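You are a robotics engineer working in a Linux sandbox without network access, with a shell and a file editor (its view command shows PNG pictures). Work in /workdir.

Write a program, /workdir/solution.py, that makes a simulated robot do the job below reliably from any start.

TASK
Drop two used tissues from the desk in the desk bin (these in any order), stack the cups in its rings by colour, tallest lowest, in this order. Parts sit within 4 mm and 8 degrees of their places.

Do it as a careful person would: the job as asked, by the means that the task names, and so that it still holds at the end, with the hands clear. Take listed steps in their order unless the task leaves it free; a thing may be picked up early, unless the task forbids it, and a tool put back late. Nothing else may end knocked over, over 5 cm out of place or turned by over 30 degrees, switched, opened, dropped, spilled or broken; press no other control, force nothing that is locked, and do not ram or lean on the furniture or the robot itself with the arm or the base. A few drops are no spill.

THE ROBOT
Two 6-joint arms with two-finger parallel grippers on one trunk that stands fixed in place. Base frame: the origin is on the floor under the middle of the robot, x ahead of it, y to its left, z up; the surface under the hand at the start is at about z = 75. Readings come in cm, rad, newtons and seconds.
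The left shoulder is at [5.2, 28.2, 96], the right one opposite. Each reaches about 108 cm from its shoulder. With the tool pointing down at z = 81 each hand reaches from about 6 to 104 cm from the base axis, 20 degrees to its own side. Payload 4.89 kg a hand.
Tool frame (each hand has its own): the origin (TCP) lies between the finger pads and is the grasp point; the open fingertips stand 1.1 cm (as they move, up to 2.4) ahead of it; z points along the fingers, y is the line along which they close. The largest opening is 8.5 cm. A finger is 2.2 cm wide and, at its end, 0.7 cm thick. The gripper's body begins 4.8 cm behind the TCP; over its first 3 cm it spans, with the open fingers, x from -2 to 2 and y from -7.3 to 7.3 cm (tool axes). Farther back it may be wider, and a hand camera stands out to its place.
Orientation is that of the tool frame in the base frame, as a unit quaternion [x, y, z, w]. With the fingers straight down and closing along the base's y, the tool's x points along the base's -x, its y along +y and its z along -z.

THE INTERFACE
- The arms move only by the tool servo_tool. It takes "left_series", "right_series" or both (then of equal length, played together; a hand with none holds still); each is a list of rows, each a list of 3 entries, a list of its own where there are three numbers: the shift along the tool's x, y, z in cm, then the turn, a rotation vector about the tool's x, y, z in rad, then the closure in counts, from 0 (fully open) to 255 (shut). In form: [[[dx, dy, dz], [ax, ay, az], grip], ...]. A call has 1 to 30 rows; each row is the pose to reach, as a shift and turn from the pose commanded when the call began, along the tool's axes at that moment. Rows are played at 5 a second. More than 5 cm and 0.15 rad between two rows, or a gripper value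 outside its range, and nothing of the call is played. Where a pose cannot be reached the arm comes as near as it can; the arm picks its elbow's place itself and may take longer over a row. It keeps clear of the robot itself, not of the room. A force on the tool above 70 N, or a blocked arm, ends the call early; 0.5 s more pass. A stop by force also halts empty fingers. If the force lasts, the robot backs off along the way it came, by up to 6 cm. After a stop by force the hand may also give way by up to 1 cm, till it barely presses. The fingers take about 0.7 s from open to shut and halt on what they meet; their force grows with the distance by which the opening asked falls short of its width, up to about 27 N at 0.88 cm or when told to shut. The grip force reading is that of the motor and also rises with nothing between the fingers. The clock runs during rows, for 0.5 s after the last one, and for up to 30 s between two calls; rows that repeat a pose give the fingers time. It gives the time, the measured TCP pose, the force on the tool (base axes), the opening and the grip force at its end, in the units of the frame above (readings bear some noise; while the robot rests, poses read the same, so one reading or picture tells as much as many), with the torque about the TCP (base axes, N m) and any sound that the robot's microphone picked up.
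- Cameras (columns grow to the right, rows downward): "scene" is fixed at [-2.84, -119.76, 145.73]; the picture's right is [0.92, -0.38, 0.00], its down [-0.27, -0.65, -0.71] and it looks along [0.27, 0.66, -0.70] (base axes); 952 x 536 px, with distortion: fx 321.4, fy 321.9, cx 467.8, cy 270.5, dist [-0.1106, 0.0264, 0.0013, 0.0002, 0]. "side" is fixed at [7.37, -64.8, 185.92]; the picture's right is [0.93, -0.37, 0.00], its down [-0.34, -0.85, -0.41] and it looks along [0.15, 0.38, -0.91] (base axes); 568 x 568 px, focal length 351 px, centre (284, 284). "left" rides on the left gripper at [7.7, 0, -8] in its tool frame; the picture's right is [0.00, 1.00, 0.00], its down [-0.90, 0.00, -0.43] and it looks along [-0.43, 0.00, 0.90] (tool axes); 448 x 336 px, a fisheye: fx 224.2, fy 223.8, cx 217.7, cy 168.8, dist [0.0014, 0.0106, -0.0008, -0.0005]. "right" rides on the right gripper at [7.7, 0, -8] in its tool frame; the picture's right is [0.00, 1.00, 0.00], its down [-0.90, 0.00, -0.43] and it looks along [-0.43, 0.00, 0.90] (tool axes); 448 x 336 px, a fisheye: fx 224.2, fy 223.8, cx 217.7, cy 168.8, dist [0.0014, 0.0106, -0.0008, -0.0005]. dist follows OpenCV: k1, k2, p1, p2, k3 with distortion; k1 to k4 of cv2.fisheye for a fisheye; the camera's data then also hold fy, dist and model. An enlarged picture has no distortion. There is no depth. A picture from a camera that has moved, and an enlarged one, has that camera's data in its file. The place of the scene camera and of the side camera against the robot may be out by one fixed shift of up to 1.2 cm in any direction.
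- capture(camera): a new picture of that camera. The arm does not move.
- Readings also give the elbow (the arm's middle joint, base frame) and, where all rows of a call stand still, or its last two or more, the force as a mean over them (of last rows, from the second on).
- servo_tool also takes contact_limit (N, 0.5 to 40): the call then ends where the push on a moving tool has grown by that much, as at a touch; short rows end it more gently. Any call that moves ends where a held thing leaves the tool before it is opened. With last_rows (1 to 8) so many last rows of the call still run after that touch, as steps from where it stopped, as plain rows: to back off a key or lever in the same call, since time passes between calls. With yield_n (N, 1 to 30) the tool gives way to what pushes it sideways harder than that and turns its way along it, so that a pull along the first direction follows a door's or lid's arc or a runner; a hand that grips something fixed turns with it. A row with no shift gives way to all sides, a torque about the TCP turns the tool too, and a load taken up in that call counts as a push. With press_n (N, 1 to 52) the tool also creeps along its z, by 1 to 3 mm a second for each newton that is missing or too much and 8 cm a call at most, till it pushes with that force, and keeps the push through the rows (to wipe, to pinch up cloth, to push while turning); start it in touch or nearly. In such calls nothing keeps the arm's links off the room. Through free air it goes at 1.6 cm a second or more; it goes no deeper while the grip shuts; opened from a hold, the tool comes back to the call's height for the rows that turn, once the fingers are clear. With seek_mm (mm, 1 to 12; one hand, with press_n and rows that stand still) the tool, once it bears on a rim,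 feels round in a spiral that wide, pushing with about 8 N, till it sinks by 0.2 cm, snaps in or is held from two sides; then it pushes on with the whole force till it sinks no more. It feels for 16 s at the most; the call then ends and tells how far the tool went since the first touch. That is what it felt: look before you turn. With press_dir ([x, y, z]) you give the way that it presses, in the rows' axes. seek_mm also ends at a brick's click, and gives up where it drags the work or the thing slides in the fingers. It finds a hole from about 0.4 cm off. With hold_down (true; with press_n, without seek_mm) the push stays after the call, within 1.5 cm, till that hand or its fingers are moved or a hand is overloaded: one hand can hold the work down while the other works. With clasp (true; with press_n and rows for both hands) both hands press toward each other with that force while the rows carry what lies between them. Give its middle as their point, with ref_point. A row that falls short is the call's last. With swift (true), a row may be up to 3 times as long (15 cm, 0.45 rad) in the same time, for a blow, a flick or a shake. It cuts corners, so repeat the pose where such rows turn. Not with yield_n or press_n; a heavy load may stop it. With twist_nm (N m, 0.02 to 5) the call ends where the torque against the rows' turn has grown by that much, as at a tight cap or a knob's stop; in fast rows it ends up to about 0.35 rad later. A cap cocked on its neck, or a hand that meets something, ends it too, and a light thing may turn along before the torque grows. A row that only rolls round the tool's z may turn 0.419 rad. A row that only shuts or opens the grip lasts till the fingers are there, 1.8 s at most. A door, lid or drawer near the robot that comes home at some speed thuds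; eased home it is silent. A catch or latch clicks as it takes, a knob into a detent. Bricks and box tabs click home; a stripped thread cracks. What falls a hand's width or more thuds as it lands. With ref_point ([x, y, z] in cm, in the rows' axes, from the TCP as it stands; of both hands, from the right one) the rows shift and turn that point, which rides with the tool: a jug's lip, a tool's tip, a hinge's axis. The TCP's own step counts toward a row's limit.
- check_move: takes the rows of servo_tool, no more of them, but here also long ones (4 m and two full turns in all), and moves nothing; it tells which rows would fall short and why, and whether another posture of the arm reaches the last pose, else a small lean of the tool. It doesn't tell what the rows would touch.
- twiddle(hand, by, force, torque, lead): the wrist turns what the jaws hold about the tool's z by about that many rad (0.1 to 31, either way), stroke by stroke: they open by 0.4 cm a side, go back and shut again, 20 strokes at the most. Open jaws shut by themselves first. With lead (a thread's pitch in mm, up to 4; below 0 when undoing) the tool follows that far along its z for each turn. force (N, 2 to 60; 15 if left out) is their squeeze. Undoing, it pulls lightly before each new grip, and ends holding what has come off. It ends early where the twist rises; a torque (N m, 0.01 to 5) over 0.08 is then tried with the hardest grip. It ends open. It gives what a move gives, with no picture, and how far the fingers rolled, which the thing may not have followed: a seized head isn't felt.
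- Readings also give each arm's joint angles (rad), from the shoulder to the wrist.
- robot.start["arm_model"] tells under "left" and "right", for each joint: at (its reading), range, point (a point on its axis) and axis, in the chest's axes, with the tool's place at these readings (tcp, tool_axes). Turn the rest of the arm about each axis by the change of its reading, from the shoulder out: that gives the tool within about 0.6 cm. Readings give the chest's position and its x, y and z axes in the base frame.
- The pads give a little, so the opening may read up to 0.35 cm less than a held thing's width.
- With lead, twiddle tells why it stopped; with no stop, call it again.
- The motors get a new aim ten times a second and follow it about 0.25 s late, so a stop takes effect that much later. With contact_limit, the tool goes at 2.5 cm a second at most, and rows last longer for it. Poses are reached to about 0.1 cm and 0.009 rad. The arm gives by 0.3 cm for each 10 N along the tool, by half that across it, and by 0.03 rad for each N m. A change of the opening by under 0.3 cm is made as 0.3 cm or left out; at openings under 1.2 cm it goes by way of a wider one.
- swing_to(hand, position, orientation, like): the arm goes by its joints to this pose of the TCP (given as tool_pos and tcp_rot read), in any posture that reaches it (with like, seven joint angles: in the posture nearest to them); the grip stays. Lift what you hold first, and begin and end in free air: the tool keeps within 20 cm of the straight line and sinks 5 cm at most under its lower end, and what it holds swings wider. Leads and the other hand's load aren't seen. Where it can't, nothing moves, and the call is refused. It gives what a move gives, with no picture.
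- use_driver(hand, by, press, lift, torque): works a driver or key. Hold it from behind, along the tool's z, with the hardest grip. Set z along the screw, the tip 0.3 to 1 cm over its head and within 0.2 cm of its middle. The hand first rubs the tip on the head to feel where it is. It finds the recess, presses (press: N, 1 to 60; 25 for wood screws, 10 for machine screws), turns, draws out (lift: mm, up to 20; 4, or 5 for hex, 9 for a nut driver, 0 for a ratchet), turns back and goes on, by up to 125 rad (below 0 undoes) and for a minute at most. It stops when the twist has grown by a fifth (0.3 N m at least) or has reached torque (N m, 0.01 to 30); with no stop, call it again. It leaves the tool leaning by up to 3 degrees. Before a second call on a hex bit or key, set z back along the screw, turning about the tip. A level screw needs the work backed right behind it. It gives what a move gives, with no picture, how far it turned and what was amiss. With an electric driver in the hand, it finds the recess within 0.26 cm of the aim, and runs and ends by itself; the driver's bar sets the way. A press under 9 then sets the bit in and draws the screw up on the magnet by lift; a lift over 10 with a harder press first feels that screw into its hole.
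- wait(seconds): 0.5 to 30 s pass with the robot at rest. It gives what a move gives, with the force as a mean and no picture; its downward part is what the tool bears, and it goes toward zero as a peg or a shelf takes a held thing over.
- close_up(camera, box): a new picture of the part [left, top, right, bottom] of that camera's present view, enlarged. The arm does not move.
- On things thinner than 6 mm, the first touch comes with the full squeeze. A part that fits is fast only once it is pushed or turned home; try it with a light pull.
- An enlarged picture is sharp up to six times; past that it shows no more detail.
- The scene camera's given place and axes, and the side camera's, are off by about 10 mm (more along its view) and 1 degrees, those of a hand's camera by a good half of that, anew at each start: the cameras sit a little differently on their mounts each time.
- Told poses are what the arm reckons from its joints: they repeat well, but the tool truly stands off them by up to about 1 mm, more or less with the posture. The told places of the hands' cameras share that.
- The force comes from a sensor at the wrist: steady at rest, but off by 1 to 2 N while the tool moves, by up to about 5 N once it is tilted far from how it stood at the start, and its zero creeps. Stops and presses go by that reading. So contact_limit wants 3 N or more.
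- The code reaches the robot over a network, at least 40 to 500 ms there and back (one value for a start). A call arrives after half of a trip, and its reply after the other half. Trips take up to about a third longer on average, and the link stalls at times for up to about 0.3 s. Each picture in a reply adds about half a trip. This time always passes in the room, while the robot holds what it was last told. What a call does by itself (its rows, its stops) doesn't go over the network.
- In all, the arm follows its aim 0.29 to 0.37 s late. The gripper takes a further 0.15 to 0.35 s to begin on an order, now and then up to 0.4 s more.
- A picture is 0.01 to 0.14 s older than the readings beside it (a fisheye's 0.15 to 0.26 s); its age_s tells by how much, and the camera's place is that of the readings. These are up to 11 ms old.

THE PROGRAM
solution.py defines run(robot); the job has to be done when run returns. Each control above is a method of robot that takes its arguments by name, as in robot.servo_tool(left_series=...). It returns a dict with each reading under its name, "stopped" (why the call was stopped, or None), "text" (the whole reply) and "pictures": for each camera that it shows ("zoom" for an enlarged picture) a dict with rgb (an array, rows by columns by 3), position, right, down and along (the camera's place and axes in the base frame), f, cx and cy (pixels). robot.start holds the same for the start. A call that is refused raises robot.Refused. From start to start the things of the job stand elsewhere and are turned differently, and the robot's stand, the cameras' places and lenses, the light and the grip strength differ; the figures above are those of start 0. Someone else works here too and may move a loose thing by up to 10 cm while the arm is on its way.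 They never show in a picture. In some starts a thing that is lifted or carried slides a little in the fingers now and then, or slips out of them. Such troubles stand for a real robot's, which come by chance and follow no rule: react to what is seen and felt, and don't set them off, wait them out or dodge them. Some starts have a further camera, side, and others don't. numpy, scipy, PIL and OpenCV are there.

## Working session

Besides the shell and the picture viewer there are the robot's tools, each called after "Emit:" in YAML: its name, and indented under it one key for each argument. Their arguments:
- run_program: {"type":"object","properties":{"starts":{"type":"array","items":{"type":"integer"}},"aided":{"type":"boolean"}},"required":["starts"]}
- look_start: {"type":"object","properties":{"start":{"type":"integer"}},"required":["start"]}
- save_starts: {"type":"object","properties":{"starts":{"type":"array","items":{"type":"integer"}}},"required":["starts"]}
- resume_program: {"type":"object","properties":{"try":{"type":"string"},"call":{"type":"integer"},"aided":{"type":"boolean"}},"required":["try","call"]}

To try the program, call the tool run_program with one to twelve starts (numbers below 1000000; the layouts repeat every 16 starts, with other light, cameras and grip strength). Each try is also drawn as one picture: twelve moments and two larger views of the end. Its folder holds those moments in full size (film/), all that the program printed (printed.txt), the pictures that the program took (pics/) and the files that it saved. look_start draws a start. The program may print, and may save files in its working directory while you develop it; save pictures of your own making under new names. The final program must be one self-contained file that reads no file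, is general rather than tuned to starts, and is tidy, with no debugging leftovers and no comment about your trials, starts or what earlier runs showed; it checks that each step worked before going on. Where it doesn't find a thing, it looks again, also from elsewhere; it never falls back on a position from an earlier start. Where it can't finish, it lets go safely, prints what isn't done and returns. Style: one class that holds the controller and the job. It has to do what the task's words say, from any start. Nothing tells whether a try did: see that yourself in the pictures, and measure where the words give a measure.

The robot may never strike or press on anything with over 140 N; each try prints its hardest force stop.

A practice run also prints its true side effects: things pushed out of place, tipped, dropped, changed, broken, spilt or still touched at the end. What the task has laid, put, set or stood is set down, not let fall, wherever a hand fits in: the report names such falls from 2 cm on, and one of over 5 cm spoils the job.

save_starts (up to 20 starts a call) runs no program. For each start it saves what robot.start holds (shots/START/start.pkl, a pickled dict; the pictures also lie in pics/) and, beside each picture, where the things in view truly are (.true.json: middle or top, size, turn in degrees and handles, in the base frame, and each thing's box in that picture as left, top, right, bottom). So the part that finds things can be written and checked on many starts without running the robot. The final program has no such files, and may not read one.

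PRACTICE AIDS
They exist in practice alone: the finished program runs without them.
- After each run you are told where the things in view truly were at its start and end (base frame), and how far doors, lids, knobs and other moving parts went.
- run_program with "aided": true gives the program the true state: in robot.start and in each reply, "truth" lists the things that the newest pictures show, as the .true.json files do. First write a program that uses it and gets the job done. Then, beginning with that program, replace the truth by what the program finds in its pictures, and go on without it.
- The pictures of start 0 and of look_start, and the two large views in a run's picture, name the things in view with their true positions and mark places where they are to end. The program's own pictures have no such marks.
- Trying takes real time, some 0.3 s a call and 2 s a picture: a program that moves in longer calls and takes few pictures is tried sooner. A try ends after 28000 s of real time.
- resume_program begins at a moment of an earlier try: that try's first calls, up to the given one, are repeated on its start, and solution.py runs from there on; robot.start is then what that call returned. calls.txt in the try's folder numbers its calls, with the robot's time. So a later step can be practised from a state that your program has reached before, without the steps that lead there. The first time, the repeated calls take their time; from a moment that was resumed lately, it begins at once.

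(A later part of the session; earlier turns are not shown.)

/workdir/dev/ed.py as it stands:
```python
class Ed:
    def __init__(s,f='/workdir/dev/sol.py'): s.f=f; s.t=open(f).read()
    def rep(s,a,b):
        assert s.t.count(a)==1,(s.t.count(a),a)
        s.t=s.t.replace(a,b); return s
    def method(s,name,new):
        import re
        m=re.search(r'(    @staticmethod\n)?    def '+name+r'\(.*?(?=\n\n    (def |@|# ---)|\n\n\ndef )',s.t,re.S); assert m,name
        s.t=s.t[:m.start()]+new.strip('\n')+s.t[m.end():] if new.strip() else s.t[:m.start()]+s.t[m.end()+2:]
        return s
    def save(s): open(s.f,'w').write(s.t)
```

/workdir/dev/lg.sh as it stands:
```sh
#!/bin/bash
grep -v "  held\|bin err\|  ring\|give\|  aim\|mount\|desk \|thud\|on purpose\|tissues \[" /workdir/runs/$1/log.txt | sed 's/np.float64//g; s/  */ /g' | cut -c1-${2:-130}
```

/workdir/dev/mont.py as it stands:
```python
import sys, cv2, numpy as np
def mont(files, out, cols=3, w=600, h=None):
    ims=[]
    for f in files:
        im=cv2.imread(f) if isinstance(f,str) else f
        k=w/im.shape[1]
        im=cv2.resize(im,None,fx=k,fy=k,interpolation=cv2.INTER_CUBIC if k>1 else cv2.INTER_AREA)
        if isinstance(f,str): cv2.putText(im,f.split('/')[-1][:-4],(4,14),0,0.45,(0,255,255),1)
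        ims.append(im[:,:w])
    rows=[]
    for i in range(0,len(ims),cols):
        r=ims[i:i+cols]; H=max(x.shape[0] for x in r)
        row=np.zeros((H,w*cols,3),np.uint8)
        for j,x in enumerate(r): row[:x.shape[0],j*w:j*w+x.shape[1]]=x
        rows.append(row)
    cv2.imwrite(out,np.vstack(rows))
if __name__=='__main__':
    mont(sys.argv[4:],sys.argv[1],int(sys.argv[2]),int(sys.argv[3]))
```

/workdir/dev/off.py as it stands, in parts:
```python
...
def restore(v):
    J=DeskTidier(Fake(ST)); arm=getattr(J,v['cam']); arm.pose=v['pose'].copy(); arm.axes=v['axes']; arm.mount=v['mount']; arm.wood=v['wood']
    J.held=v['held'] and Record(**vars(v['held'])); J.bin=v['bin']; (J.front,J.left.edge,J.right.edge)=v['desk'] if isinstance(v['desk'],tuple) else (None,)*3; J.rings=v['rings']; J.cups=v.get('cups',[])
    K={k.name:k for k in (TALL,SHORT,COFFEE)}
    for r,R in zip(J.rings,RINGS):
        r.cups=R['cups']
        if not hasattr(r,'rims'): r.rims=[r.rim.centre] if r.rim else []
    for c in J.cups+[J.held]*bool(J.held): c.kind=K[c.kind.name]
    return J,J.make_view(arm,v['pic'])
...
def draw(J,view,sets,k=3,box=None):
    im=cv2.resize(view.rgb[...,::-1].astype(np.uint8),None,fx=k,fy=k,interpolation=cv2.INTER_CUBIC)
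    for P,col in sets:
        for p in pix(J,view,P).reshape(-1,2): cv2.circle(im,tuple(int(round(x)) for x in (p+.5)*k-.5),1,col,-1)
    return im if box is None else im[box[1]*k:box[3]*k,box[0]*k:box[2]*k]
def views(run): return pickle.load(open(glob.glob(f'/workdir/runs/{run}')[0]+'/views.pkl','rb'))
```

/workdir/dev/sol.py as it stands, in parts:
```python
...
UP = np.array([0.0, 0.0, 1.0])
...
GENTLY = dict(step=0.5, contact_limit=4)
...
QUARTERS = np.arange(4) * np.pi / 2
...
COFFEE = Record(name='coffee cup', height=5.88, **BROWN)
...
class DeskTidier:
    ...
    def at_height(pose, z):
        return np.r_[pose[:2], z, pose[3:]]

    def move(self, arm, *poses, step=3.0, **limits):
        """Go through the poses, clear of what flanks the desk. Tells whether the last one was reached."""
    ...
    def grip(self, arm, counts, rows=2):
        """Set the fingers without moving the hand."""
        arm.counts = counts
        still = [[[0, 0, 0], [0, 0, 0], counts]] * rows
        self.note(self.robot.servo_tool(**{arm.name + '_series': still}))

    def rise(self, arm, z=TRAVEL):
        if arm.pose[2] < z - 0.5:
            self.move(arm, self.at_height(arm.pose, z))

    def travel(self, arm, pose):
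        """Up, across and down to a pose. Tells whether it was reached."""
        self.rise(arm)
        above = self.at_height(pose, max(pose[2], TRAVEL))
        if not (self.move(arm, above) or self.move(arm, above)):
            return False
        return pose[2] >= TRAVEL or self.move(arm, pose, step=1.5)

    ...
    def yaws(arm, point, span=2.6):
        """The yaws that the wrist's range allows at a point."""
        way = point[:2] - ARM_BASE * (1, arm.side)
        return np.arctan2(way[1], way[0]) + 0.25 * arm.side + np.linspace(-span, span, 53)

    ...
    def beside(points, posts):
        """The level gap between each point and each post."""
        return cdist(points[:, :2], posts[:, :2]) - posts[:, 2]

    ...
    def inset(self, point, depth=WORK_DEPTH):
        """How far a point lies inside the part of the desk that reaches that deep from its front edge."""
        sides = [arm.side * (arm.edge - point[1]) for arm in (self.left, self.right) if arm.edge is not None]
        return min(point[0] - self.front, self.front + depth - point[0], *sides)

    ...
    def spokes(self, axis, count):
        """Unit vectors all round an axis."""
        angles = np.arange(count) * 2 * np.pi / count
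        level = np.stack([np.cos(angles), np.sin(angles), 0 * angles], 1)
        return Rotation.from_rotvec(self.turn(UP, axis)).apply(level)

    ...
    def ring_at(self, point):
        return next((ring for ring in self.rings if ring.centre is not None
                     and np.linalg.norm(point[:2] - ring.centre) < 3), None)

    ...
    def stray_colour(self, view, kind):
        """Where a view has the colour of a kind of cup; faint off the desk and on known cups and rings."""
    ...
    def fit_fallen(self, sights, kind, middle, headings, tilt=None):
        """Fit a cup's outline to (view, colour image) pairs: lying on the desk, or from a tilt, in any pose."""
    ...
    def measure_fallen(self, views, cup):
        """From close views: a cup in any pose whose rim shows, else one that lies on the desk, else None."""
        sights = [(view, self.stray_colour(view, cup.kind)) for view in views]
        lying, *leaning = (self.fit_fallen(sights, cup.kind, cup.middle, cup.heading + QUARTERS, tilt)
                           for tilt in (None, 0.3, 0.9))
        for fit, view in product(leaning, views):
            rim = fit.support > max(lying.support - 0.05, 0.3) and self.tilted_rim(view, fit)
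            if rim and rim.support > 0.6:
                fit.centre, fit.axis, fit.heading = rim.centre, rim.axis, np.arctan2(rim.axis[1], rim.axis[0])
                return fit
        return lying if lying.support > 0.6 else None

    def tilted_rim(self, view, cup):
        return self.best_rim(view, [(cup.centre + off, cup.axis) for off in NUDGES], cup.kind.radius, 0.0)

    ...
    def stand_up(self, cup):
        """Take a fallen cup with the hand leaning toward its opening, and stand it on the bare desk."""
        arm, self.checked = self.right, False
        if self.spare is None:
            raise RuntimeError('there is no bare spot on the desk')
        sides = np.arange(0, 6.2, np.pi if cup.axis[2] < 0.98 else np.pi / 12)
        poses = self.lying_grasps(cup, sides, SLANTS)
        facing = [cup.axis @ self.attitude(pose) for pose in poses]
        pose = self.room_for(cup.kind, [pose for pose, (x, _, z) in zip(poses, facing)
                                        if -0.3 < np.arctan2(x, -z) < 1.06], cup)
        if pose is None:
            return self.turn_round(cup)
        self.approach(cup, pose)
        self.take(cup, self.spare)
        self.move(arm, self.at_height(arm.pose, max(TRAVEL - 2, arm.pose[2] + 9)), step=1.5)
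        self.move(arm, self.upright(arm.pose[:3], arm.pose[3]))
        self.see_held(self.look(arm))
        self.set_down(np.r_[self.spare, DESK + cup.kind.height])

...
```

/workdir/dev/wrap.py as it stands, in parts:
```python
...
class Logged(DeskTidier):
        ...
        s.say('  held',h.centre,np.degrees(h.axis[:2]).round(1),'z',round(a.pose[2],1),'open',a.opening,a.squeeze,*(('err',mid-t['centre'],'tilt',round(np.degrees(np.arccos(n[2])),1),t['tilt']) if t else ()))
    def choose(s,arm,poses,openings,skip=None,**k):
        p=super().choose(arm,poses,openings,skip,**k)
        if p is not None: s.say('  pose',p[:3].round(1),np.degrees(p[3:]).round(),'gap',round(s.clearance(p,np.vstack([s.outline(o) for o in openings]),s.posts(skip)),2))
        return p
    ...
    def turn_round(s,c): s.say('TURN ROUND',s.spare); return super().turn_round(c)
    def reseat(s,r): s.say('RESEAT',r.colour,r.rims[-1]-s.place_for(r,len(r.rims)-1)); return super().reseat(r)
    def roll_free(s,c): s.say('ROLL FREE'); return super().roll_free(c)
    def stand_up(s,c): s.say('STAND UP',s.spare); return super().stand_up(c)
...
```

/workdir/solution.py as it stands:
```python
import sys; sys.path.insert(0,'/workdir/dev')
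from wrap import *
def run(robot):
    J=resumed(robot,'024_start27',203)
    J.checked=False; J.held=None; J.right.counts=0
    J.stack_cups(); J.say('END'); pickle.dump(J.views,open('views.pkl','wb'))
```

```bash
cd /workdir; sed 's/  */ /g' runs/025_start27/log.txt | head -40 | cut -c1-180
```

```text
#4 t336 bin err [-0.16 0.47] 0.0
#4 t336 bin err [-0.18 0.07] -0.2
#6 t339 ring white level 2 [ 0.14 -0.01] 89.73
#14 t351 lying None
#14 t351 SETBACK what hides the brown ring is not to be made out
#19 t358 bin err [-0.16 0.47] 0.0
#19 t358 bin err [-0.18 0.07] -0.2
#21 t361 ring white level 2 [ 0.15 -0.02] 89.77
#25 t366 spot coffee cup [([54.7, -53.3], 0.54)] [([42.7, -9.8, 79.7], 44)]
#29 t373 lying None
#31 t378 spot coffee cup [] [([42.7, -9.8, 79.7], 44)]
#33 t381 spot coffee cup [] [([42.7, -9.8, 79.7], 44)]
#35 t384 spot coffee cup [] [([42.7, -9.8, 79.7], 44)]
#37 t389 spot coffee cup [] [([42.7, -9.8, 79.7], 44)]
#39 t393 spot coffee cup [] [([42.7, -9.8, 79.7], 44)]
#41 t398 spot coffee cup [] [([42.7, -9.8, 79.7], 44)]
#43 t402 spot coffee cup [] [([42.7, -9.8, 79.7], 44)]
#45 t404 spot coffee cup [] [([42.7, -9.8, 79.7], 44)]
#49 t410 lying None
#49 t410 SETBACK what hides the brown ring is not to be made out
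#54 t418 bin err [-0.16 0.47] 0.0
#54 t418 bin err [-0.18 0.07] -0.2
#56 t421 ring white level 2 [ 0.16 -0.04] 89.76
#60 t426 spot coffee cup [([42.9, -9.2], 0.45)] [([42.7, -9.8, 79.7], 44)]
#64 t432 lying None
#66 t436 spot coffee cup [([42.8, -9.1], 0.46)] [([42.7, -9.8, 79.7], 44)]
#68 t439 spot coffee cup [([42.5, -9.3], 0.46)] [([42.7, -9.8, 79.7], 44)]
#70 t443 spot coffee cup [] [([42.7, -9.8, 79.7], 44)]
#72 t447 spot coffee cup [] [([42.7, -9.8, 79.7], 44)]
#74 t452 spot coffee cup [] [([42.7, -9.8, 79.7], 44)]
#76 t456 spot coffee cup [] [([42.7, -9.8, 79.7], 44)]
#78 t460 spot coffee cup [] [([42.7, -9.8, 79.7], 44)]
#80 t463 spot coffee cup [] [([42.7, -9.8, 79.7], 44)]
#84 t469 lying None
#84 t469 SETBACK what hides the brown ring is not to be made out
#89 t476 bin err [-0.16 0.47] 0.0
#89 t476 bin err [-0.18 0.07] -0.2
#91 t479 ring white level 2 [ 0.13 -0.03] 89.76
#95 t484 spot coffee cup [] [([42.7, -9.8, 79.7], 44)]
#97 t486 spot coffee cup [] [([42.7, -9.8, 79.7], 44)]
```

```bash
cd /workdir/dev; cat > a_.py <<'E'
from off import *
V={v['n']:v for v in views('025_start27')}
out=[]
for a,b in ((12,14),):
    J,v2=restore(V[b]); _,v1=restore(V[a]); v1.arm=J.right
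    ring=J.rings[1]; print(ring.rims)
    cup=Record(kind=COFFEE,middle=ring.centre,heading=0.0)
    sights=[(v,J.stray_colour(v,COFFEE)) for v in (v1,v2)]
    for tilt in (None,.3,.9):
        f=J.fit_fallen(sights,COFFEE,cup.middle,QUARTERS,tilt); print(tilt,f.centre,f.axis,f.support,[ (r and (r.centre,r.axis,r.support)) for r in [J.tilted_rim(v,f) for v in (v1,v2)]])
    for v,im in sights:
        out.append(np.vstack([draw(J,v,[(f.centre+J.spokes(f.axis,40)*3.06,(0,255,0))],k=2),cv2.resize(np.dstack([im*255]*3).astype(np.uint8),None,fx=2,fy=2)]))
cv2.imwrite('/workdir/v/a.png',np.hstack(out))
E
python3 a_.py
```

```text
[]
None [45.2  -7.94 78.13] [0.98 0.13 0.14] 0.17265409002904433 [None, None]
0.3 [42.21 -8.55 81.28] [-0.14  0.47  0.87] 0.2214498938574422 [(array([41.86, -7.78, 81.85]), array([-0.21,  0.67,  0.72]), np.float64(0.6944444444444444)), (array([41.99, -8.33, 81.97]), array([-0.13,  0.52,  0.84]), np.float64(0.5555555555555556))]
0.9 [41.84 -7.83 80.58] [-0.25  0.72  0.65] 0.21790556177380388 [(array([41.86, -7.78, 81.83]), array([-0.2 ,  0.66,  0.72]), np.float64(0.6805555555555556)), (array([41.9 , -7.85, 81.8 ]), array([-0.22,  0.65,  0.72]), np.float64(0.7916666666666666))]
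```

View /workdir/v/a.png

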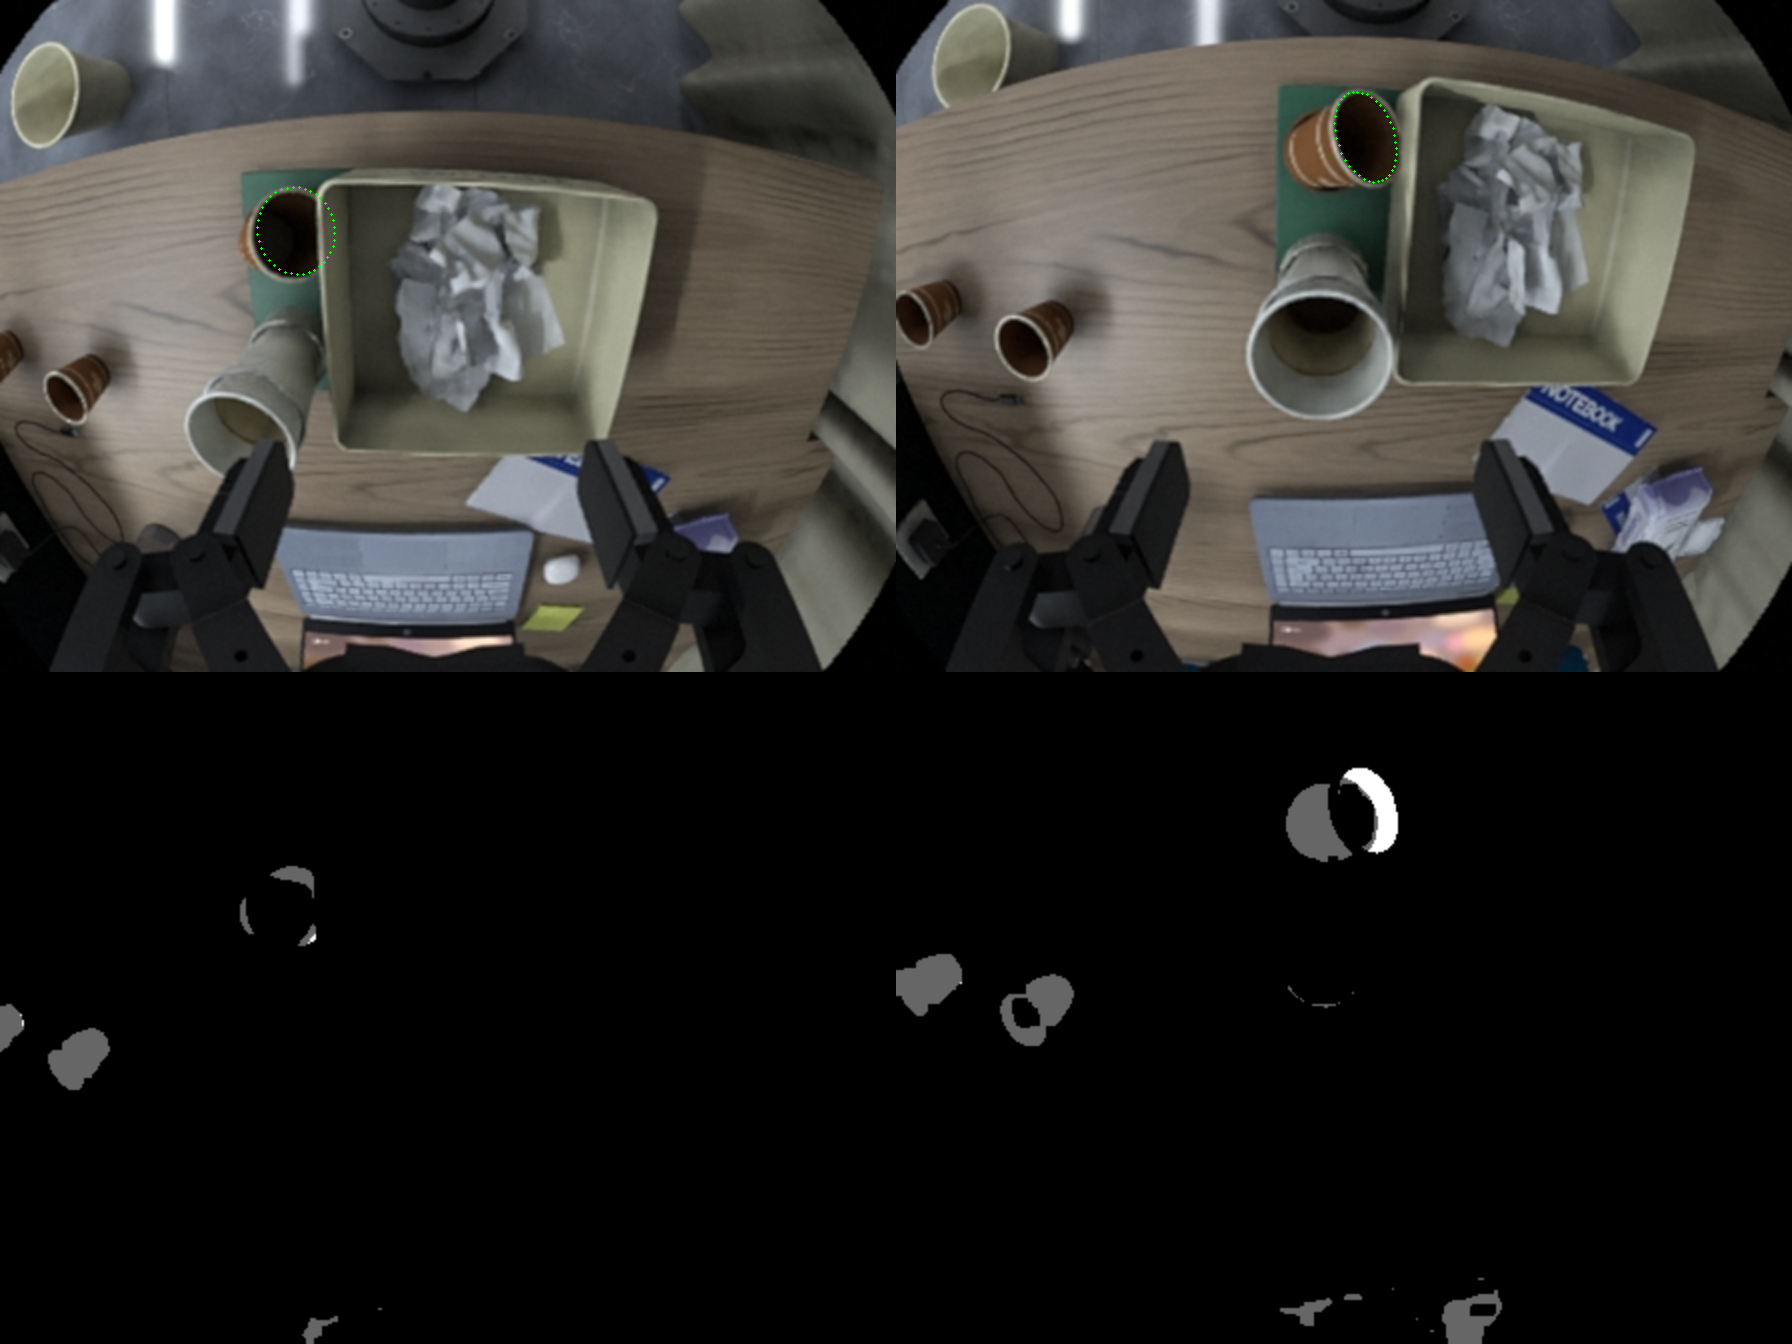

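```bash
cd /workdir/dev; cat > e.py <<'E'
from ed import Ed
e=Ed()
e.rep('''                  for ring in self.rings for top in [ring.rims[-1][2] if ring.rims else ring.top]]''','''                  for ring in self.rings if not ring.blocked
                  for top in [ring.rims[-1][2] if ring.rims else ring.top]]''')
e.rep('''        for fit, view in product(leaning, views):
            rim = fit.support > max(lying.support - 0.05, 0.3) and self.tilted_rim(view, fit)
            if rim and rim.support > 0.6:
                fit.centre, fit.axis, fit.heading = rim.centre, rim.axis, np.arctan2(rim.axis[1], rim.axis[0])
                return fit
        return lying if lying.support > 0.6 else None''','''        rims = [self.tilted_rim(view, fit) for fit in leaning for view in views
                if fit.support > max(lying.support - 0.05, 0.3)]
        rim = max(filter(None, rims), key=lambda rim: rim.support, default=None)
        if rim and rim.support > 0.6:
            return Record(kind=cup.kind, fallen=True, middle=(rim.centre - rim.axis * cup.kind.height / 2)[:2],
                          heading=np.arctan2(rim.axis[1], rim.axis[0]), **vars(rim))
        return lying if lying.support > 0.6 else None''')
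e.rep('''from itertools import product
''','')
e.save()
E
python3 e.py; grep -n product sol.py; python3 - <<'E'
import re
s=open('off.py').read()
s=s.replace("        if not hasattr(r,'rims')","        if not hasattr(r,'blocked'): r.blocked=False\n        if not hasattr(r,'rims')")
open('off.py','w').write(s)
E
python3 a_.py; sed -i 's/J.stack_cups();/J.persist(lambda: J.fill(J.rings[1],.18),J.free_right,7);/' ../solution.py
```

```text
[]
None [41.71 -6.77 78.13] [-0.26  0.96  0.14] 0.28504831628747834 [None, None]
0.3 [42.09 -8.6  81.25] [-0.19  0.47  0.86] 0.37916143656979995 [(array([41.86, -7.78, 81.85]), array([-0.21,  0.67,  0.72]), np.float64(0.6944444444444444)), (array([41.99, -8.33, 81.98]), array([-0.13,  0.52,  0.84]), np.float64(0.5555555555555556))]
0.9 [42.09 -8.22 81.02] [-0.2   0.6   0.77] 0.3806973856430851 [(array([41.87, -7.79, 81.82]), array([-0.2 ,  0.67,  0.72]), np.float64(0.6805555555555556)), (array([41.9 , -7.85, 81.79]), array([-0.22,  0.65,  0.72]), np.float64(0.7916666666666666))]
```

Emit:
resume_program:
  try: "024_start27"
  call: 203
  aided: true

```text
start 27: the program ran to its end; ended at 705 s after 213 calls; force stops 0; side effects: none; picture: runs/026_start27/film.png
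truly, at the start (base frame, cm): used tissue middle [49.0, 39.4, 76.1], its own corners [[43.3, 43.0, 79.3], [43.0, 32.5, 75.2], [56.3, 33.8, 78.4], [56.3, 47.1, 75.0]], 75% lying open; desk bin middle [48.5, 0.3, 79.6], turned -92.0 degrees; used tissue middle [47.6, 22.3, 76.7], its own corners [[39.4, 29.7, 75.0], [43.0, 20.9, 77.2], [53.2, 15.5, 78.1], [51.9, 25.0, 78.3]], 61% lying open; tall used paper cup middle [62.6, -23.8, 80.8], turned -161.0 degrees; short used paper cup middle [42.2, -40.4, 79.8], turned -174.0 degrees; used coffee cup middle [45.3, -29.0, 78.0], turned -112.0 degrees; used coffee cup middle [57.2, -37.5, 78.0], turned -107.0 degrees; used coffee cup middle [53.9, -52.6, 78.0], turned -108.0 degrees; bottle cap middle [85.5, -38.7, 94.0], turned -90.0 degrees; charging plug middle [66.5, -46.9, 75.4], turned 90.0 degrees; large notebook middle [72.5, 17.1, 75.2], turned -118.0 degrees; large notebook cover middle [73.7, 17.3, 75.5], turned to -0.0 degrees (shut 0.0, open 175.0); drinking bottle middle [85.5, -38.5, 84.5], turned -90.0 degrees
truly, at the end (base frame, cm): used tissue middle [48.4, 2.7, 77.2], its own corners [[39.0, 1.4, 76.2], [47.3, 1.6, 78.0], [58.1, 4.2, 79.4], [49.1, 4.4, 77.1]], 44% lying open; desk bin middle [48.6, 0.3, 79.6], turned -92.0 degrees; used tissue middle [47.7, 6.3, 78.5], its own corners [[41.5, 5.9, 78.8], [44.3, 1.0, 80.3], [54.1, 4.0, 81.8], [53.0, 12.8, 76.2]], 41% lying open; tall used paper cup middle [53.4, -10.8, 81.6], turned -103.0 degrees; short used paper cup middle [53.4, -10.8, 85.2], turned -170.0 degrees; used coffee cup middle [43.3, -9.8, 79.9], turned -179.0 degrees; used coffee cup middle [57.1, -37.4, 78.0], turned -89.0 degrees; used coffee cup middle [53.9, -52.6, 78.0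], turned -108.0 degrees
truly, parts that move: large notebook cover turns from 0 (shut) to 175 (open) degrees: -0 at the start, -0 to -0 on the way, -0 at the end; click pad slides from 0 (shut) to 1 (open) mm: -0 at the start, -0 to -0 on the way, -0 at the end; space key slides from 0 (shut) to 1 (open) mm: -0 at the start, -0 to -0 on the way, -0 at the end; second shift key slides from 0 (shut) to 1 (open) mm: -0 at the start, -0 to -0 on the way, -0 at the end; enter key slides from 0 (shut) to 1 (open) mm: -0 at the start, -0 to -0 on the way, -0 at the end; back arrow key slides from 0 (shut) to 1 (open) mm: -0 at the start, -0 to -0 on the way, -0 at the end; second alt key slides from 0 (shut) to 1 (open) mm: -0 at the start, -0 to -0 on the way, -0 at the end; up arrow key slides from 0 (shut) to 1 (open) mm: -0 at the start, -0 to -0 on the way, -0 at the end
```

```bash
cd /workdir; sed 's/  */ /g' runs/026_start27/log.txt | grep -v "bin err" | head -70 | cut -c1-170
```

```text
#6 t339 ring white level 2 [ 0.16 -0.01] 89.74
#14 t351 lying [42.55 -9.8 79.68] head 109 tilt 44 0.81 err [-0.15 -0. -0.02] 44
#14 t351 STAND UP [ 65.52 -23.04]
#14 t351 TURN ROUND [ 65.52 -23.04]
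#14 t351 ROLL FREE
#15 t351 pose [ 38.5 -11.2 83.4] [1. 0. 0.] gap 2.91
 # 20 t 364.4 ['stopped in row 4 (right hand): the force on the tool changed by as much as was asked; the ']
#29 t378 ring white level 2 [0.15 0.02] 89.75
#33 t383 spot coffee cup [([43.1, -9.2], 0.85)] [([42.8, -9.8, 79.7], 44)]
#37 t389 lying None
#39 t394 spot coffee cup [([43.0, -9.3], 0.86)] [([42.8, -9.8, 79.7], 44)]
#41 t397 spot coffee cup [([42.6, -9.4], 0.84)] [([42.8, -9.8, 79.7], 44)]
#43 t401 spot coffee cup [([42.9, -9.8], 0.86)] [([42.8, -9.8, 79.7], 44)]
#45 t405 spot coffee cup [] [([42.8, -9.8, 79.7], 44)]
#47 t410 spot coffee cup [([42.7, -9.9], 0.88)] [([42.8, -9.8, 79.7], 44)]
#49 t414 spot coffee cup [([42.4, -9.8], 0.49)] [([42.8, -9.8, 79.7], 44)]
#51 t418 spot coffee cup [] [([42.8, -9.8, 79.7], 44)]
#53 t421 spot coffee cup [] [([42.8, -9.8, 79.7], 44)]
#57 t427 lying [42.68 -9.75 79.83] head 106 tilt 45 0.74 err [-0.12 0.05 0.13] 44
#57 t427 STAND UP [ 65.52 -23.54]
#57 t427 TURN ROUND [ 65.52 -23.54]
#57 t427 ROLL FREE
#58 t427 pose [ 38.6 -10.9 83.6] [1. 0. 0.] gap 2.65
#72 t455 ring white level 2 [0.22 0.05] 89.77
#76 t460 spot coffee cup [([43.2, -9.2], 0.85), ([54.6, -53.4], 0.62)] [([42.9, -9.8, 79.8], 45)]
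#80 t466 lying None
#84 t474 lying None
#86 t480 spot coffee cup [([43.2, -9.3], 0.86)] [([42.9, -9.8, 79.8], 45)]
#88 t483 spot coffee cup [([42.7, -9.3], 0.84)] [([42.9, -9.8, 79.8], 45)]
#90 t486 spot coffee cup [([42.9, -10.0], 0.85)] [([42.9, -9.8, 79.8], 45)]
#92 t491 spot coffee cup [] [([42.9, -9.8, 79.8], 45)]
#94 t496 spot coffee cup [([42.9, -9.8], 0.88)] [([42.9, -9.8, 79.8], 45)]
#96 t500 spot coffee cup [([42.3, -9.9], 0.47)] [([42.9, -9.8, 79.8], 45)]
#98 t504 spot coffee cup [] [([42.9, -9.8, 79.8], 45)]
#100 t507 spot coffee cup [] [([42.9, -9.8, 79.8], 45)]
#104 t513 lying [42.77 -9.73 79.83] head 104 tilt 45 0.78 err [-0.13 0.07 0.03] 45
#104 t513 STAND UP [ 66.02 -23.54]
#104 t513 TURN ROUND [ 66.02 -23.54]
#104 t513 ROLL FREE
#105 t513 pose [ 38.6 -10.7 83.6] [1. 0. 0.] gap 2.46
 # 110 t 526.5 ['stopped in row 3 (right hand): the force on the tool changed by as much as was asked; the ']
#119 t540 ring white level 2 [0.38 0.07] 89.79
#123 t545 spot coffee cup [([43.4, -9.1], 0.86)] [([43.1, -9.8, 79.8], 46)]
#127 t552 lying [43. -9.75 79.89] head 101 tilt 47 0.76 err [-0.1 0.05 0.09] 46
#127 t552 STAND UP [ 66.02 -22.54]
#127 t552 TURN ROUND [ 66.02 -22.54]
#127 t552 ROLL FREE
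#128 t552 pose [ 38.8 -10.6 83.6] [1. 0. 0.] gap 2.3
 # 133 t 565.4 ['stopped in row 4 (right hand): the force on the tool changed by as much as was asked; the ']
#142 t579 ring white level 2 [0.37 0.07] 89.78
#146 t584 spot coffee cup [([43.4, -9.3], 0.86), ([54.6, -53.1], 0.55)] [([43.2, -9.8, 79.8], 48)]
#150 t591 lying [43.07 -9.69 79.69] head 98 tilt 48 0.74 err [-0.13 0.11 -0.11] 48
#154 t598 STAND UP [ 66.02 -23.04]
#154 t598 TURN ROUND [ 66.02 -23.04]
#154 t598 ROLL FREE
#155 t598 pose [ 38.8 -10.3 83.4] [1. 0. 0.] gap 1.98
 # 160 t 613.3 ['stopped in row 3 (right hand): the force on the tool changed by as much as was asked; the ']
#169 t626 ring white level 2 [0.36 0.07] 89.8
#173 t632 spot coffee cup [([43.4, -9.6], 0.85), ([54.7, -53.3], 0.54)] [([43.3, -9.8, 79.9], 51)]
#177 t638 lying [43.17 -9.69 79.97] head 93 tilt 51 0.72 err [-0.13 0.11 0.07] 51
#181 t646 STAND UP [ 66.02 -21.54]
#181 t646 TURN ROUND [ 66.02 -21.54]
#181 t646 ROLL FREE
#182 t646 pose [38.9 -9.9 83.7] [1. 0. 0.] gap 1.66
 # 187 t 660.7 ['stopped in row 4 (right hand): the force on the tool changed by as much as was asked; the ']
#196 t674 ring white level 2 [0.37 0.07] 89.79
#200 t679 spot coffee cup [([43.3, -9.7], 0.85)] [([43.3, -9.8, 79.9], 52)]
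#204 t686 lying [43.14 -9.71 79.94] head 91 tilt 52 0.72 err [-0.16 0.09 0.04] 52
#204 t686 STAND UP [ 66.02 -22.54]
#204 t686 TURN ROUND [ 66.02 -22.54]
```

```bash
cd /workdir/dev; cat > e.py <<'E'
from ed import Ed
e=Ed()
e.method('roll_free','''    def shove(self, cup, point, way):
        """Push a cup along a level way with the shut fingers, from a point. Tells whether there was room."""
        arm = self.right
        pose = self.choose(arm, [np.r_[point, yaw, 0, 0] for yaw in self.yaws(arm, point)], (0.0,), cup, 3.0)
        if pose is None:
            return False
        self.grip(arm, 255)
        if self.travel(arm, self.at_height(pose, pose[2] + 6)):
            self.move(arm, pose, **GENTLY)
            self.move(arm, arm.pose + np.r_[way[:2], 0, 0, 0, 0], **GENTLY)
        self.rise(arm)
        self.grip(arm, 0)
        return True

    def draw_upright(self, cup):
        """Put the shut fingers in the mouth of a leaning cup and draw it over its foot."""
        kind, foot = cup.kind, cup.centre - cup.kind.height * cup.axis
        ring = self.ring_at(foot)
        way = (ring.centre if ring else foot[:2]) - cup.centre[:2]
        point = np.r_[cup.centre[:2], foot[2] - kind.foot * np.hypot(*cup.axis[:2]) + kind.height + 1.2]
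        if not self.shove(cup, point, way * (1 + (kind.radius - 1.7) / (np.linalg.norm(way) + 0.1))):
            raise RuntimeError(f'there is no room to get at the leaning {kind.name}')

    def roll_free(self, cup):
        """Roll a lying cup that the fingers do not get round away from what hems it in."""
        kind, posts = cup.kind, self.posts(cup)
        middle, radius = cup.centre - cup.axis * kind.height / 2, (kind.radius + kind.foot) / 2
        across = np.array([-np.sin(cup.heading), np.cos(cup.heading), 0])
        way = max((across, -across), key=lambda way: min(
            self.beside(np.array([middle, cup.centre]) + 6 * way, posts).min(), self.inset(middle + 6 * way) - 3))
        if not any(self.shove(cup, middle - (radius + gap) * way + (radius / 2 + 2.4) * UP, (gap + 2.5) * way)
                   for gap in (1.6, 0.0, -1.4)):
            raise RuntimeError(f'there is no room to get at the fallen {kind.name}')
''')
e.rep('''            return self.turn_round(cup)''','''            return self.draw_upright(cup) if cup.axis[2] > 0.5 else self.turn_round(cup)''')
e.rep('''for tilt in (None, 0.3, 0.9))''','''for tilt in (None, 0.3, 0.65, 1.0))''')
e.save()
E
python3 e.py; sed -i "s/    def roll_free(s,c):/    def draw_upright(s,c): s.say('DRAW UPRIGHT'); return super().draw_upright(c)\n    def roll_free(s,c):/; s/def choose(s,arm,poses,openings,skip=None,\*\*k)/def choose(s,arm,poses,openings,skip=None,*a,**k)/; s/super().choose(arm,poses,openings,skip,\*\*k)/super().choose(arm,poses,openings,skip,*a,**k)/" wrap.py; python3 -c "import wrap"
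```

```text
(no output)
```

Emit:
resume_program:
  try: "024_start27"
  call: 203
  aided: true

```text
start 27: the program ran to its end; ended at 468 s after 88 calls; force stops 0; side effects: none; picture: runs/027_start27/film.png
truly, at the start (base frame, cm): used tissue middle [49.0, 39.4, 76.1], its own corners [[43.3, 43.0, 79.3], [43.0, 32.5, 75.2], [56.3, 33.8, 78.4], [56.3, 47.1, 75.0]], 75% lying open; desk bin middle [48.5, 0.3, 79.6], turned -92.0 degrees; used tissue middle [47.6, 22.3, 76.7], its own corners [[39.4, 29.7, 75.0], [43.0, 20.9, 77.2], [53.2, 15.5, 78.1], [51.9, 25.0, 78.3]], 61% lying open; tall used paper cup middle [62.6, -23.8, 80.8], turned -161.0 degrees; short used paper cup middle [42.2, -40.4, 79.8], turned -174.0 degrees; used coffee cup middle [45.3, -29.0, 78.0], turned -112.0 degrees; used coffee cup middle [57.2, -37.5, 78.0], turned -107.0 degrees; used coffee cup middle [53.9, -52.6, 78.0], turned -108.0 degrees; bottle cap middle [85.5, -38.7, 94.0], turned -90.0 degrees; charging plug middle [66.5, -46.9, 75.4], turned 90.0 degrees; large notebook middle [72.5, 17.1, 75.2], turned -118.0 degrees; large notebook cover middle [73.7, 17.3, 75.5], turned to -0.0 degrees (shut 0.0, open 175.0); drinking bottle middle [85.5, -38.5, 84.5], turned -90.0 degrees
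truly, at the end (base frame, cm): used tissue middle [48.3, 2.7, 77.2], its own corners [[38.8, 1.4, 76.2], [47.3, 1.6, 78.0], [57.8, 4.0, 79.5], [49.1, 4.3, 77.1]], 43% lying open; desk bin middle [48.5, 0.3, 79.6], turned -92.0 degrees; used tissue middle [47.6, 6.3, 78.5], its own corners [[41.4, 5.9, 78.8], [44.2, 1.0, 80.4], [54.1, 4.0, 81.8], [53.0, 12.7, 76.2]], 41% lying open; tall used paper cup middle [53.1, -10.9, 81.6], turned -103.0 degrees; short used paper cup middle [53.1, -10.9, 85.2], turned -171.0 degrees; used coffee cup middle [43.1, -10.6, 78.8], turned -177.0 degrees; used coffee cup middle [43.1, -10.6, 81.0], turned -42.0 degrees; used coffee cup middle [43.1, -10.6, 83.3], turned -62.0 degrees; large notebook middle [72.5, 17.1, 75.2], turned -118.0 degrees; click pad middle [81.8, -2.7, 76.6], slid to -0.0 (shut 0.0, open 0.1); large notebook cover middle [73.7, 17.3, 75.5], turned to -0.0 degrees (shut 0.0, open 175.0)
truly, parts that move: large notebook cover turns from 0 (shut) to 175 (open) degrees: -0 at the start, -0 to -0 on the way, -0 at the end; click pad slides from 0 (shut) to 1 (open) mm: -0 at the start, -0 to -0 on the way, -0 at the end; space key slides from 0 (shut) to 1 (open) mm: -0 at the start, -0 to -0 on the way, -0 at the end; second shift key slides from 0 (shut) to 1 (open) mm: -0 at the start, -0 to -0 on the way, -0 at the end; enter key slides from 0 (shut) to 1 (open) mm: -0 at the start, -0 to -0 on the way, -0 at the end; back arrow key slides from 0 (shut) to 1 (open) mm: -0 at the start, -0 to -0 on the way, -0 at the end; second alt key slides from 0 (shut) to 1 (open) mm: -0 at the start, -0 to -0 on the way, -0 at the end; up arrow key slides from 0 (shut) to 1 (open) mm: -0 at the start, -0 to -0 on the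 way, -0 at the end
```

```bash
cd /workdir; dev/lg.sh 027_start27 150 | head -50
```

```text
#14 t351 lying [42.56 -9.79 79.79] head 109 tilt 44 0.79 err [-0.14 0.01 0.09] 44
#14 t351 STAND UP [ 65.52 -23.04]
#14 t351 DRAW UPRIGHT
#15 t351 pose [41.9 -7.9 83.2] [1. 0. 0.] gap 0.45
#32 t384 spot coffee cup [([54.8, -53.2], 0.6)] []
#37 t390 pose [ 56.5 -37.2 81.6] [3. 0. 0.] gap 5.35
#45 t402 TAKE coffee cup [ 56.88 -37.32 80.89]
#51 t407 pose [ 43. -10.6 83.8] [49. -0. 0.] gap 1.16
#64 t429 pose [ 53.3 -52.1 81.7] [2. 0. 0.] gap 30.57
#72 t443 TAKE coffee cup [ 53.76 -52.5 80.88]
#78 t448 pose [ 43. -10.6 86. ] [49. -0. 0.] gap 1.14
#88 t468 END
```

```bash
cd /workdir; cp dev/sol.py dev/sol_028.py; cat > solution.py <<'E'
import sys; sys.path.insert(0,'/workdir/dev')
from wrap import Logged, Dropper
def run(robot): Logged(robot).run()
E
cat dev/sumr.py
```

```text
import sys,glob,pickle,re,numpy as np
for run in sorted(glob.glob('/workdir/runs/'+sys.argv[1]+'_start*'),key=lambda r:int(r.split('start')[-1])):
    L=open(run+'/log.txt').read().split('\n')
    ev=[re.sub(r'^#(\d+) t\d+ +',r'\1:',l).replace('SETBACK ','')[:60] for l in L if re.search('SETBACK|RESEAT|STAND UP|TURN ROUND|ROLL|Traceback|Error|END',l) and 'on purpose' not in l]
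    ev=[re.sub(r' +',' ',e) for e in ev]
    print(run.split('_')[-1],'; '.join(ev[:int(sys.argv[2]) if len(sys.argv)>2 else 14]),f'(+{len(ev)})')
```

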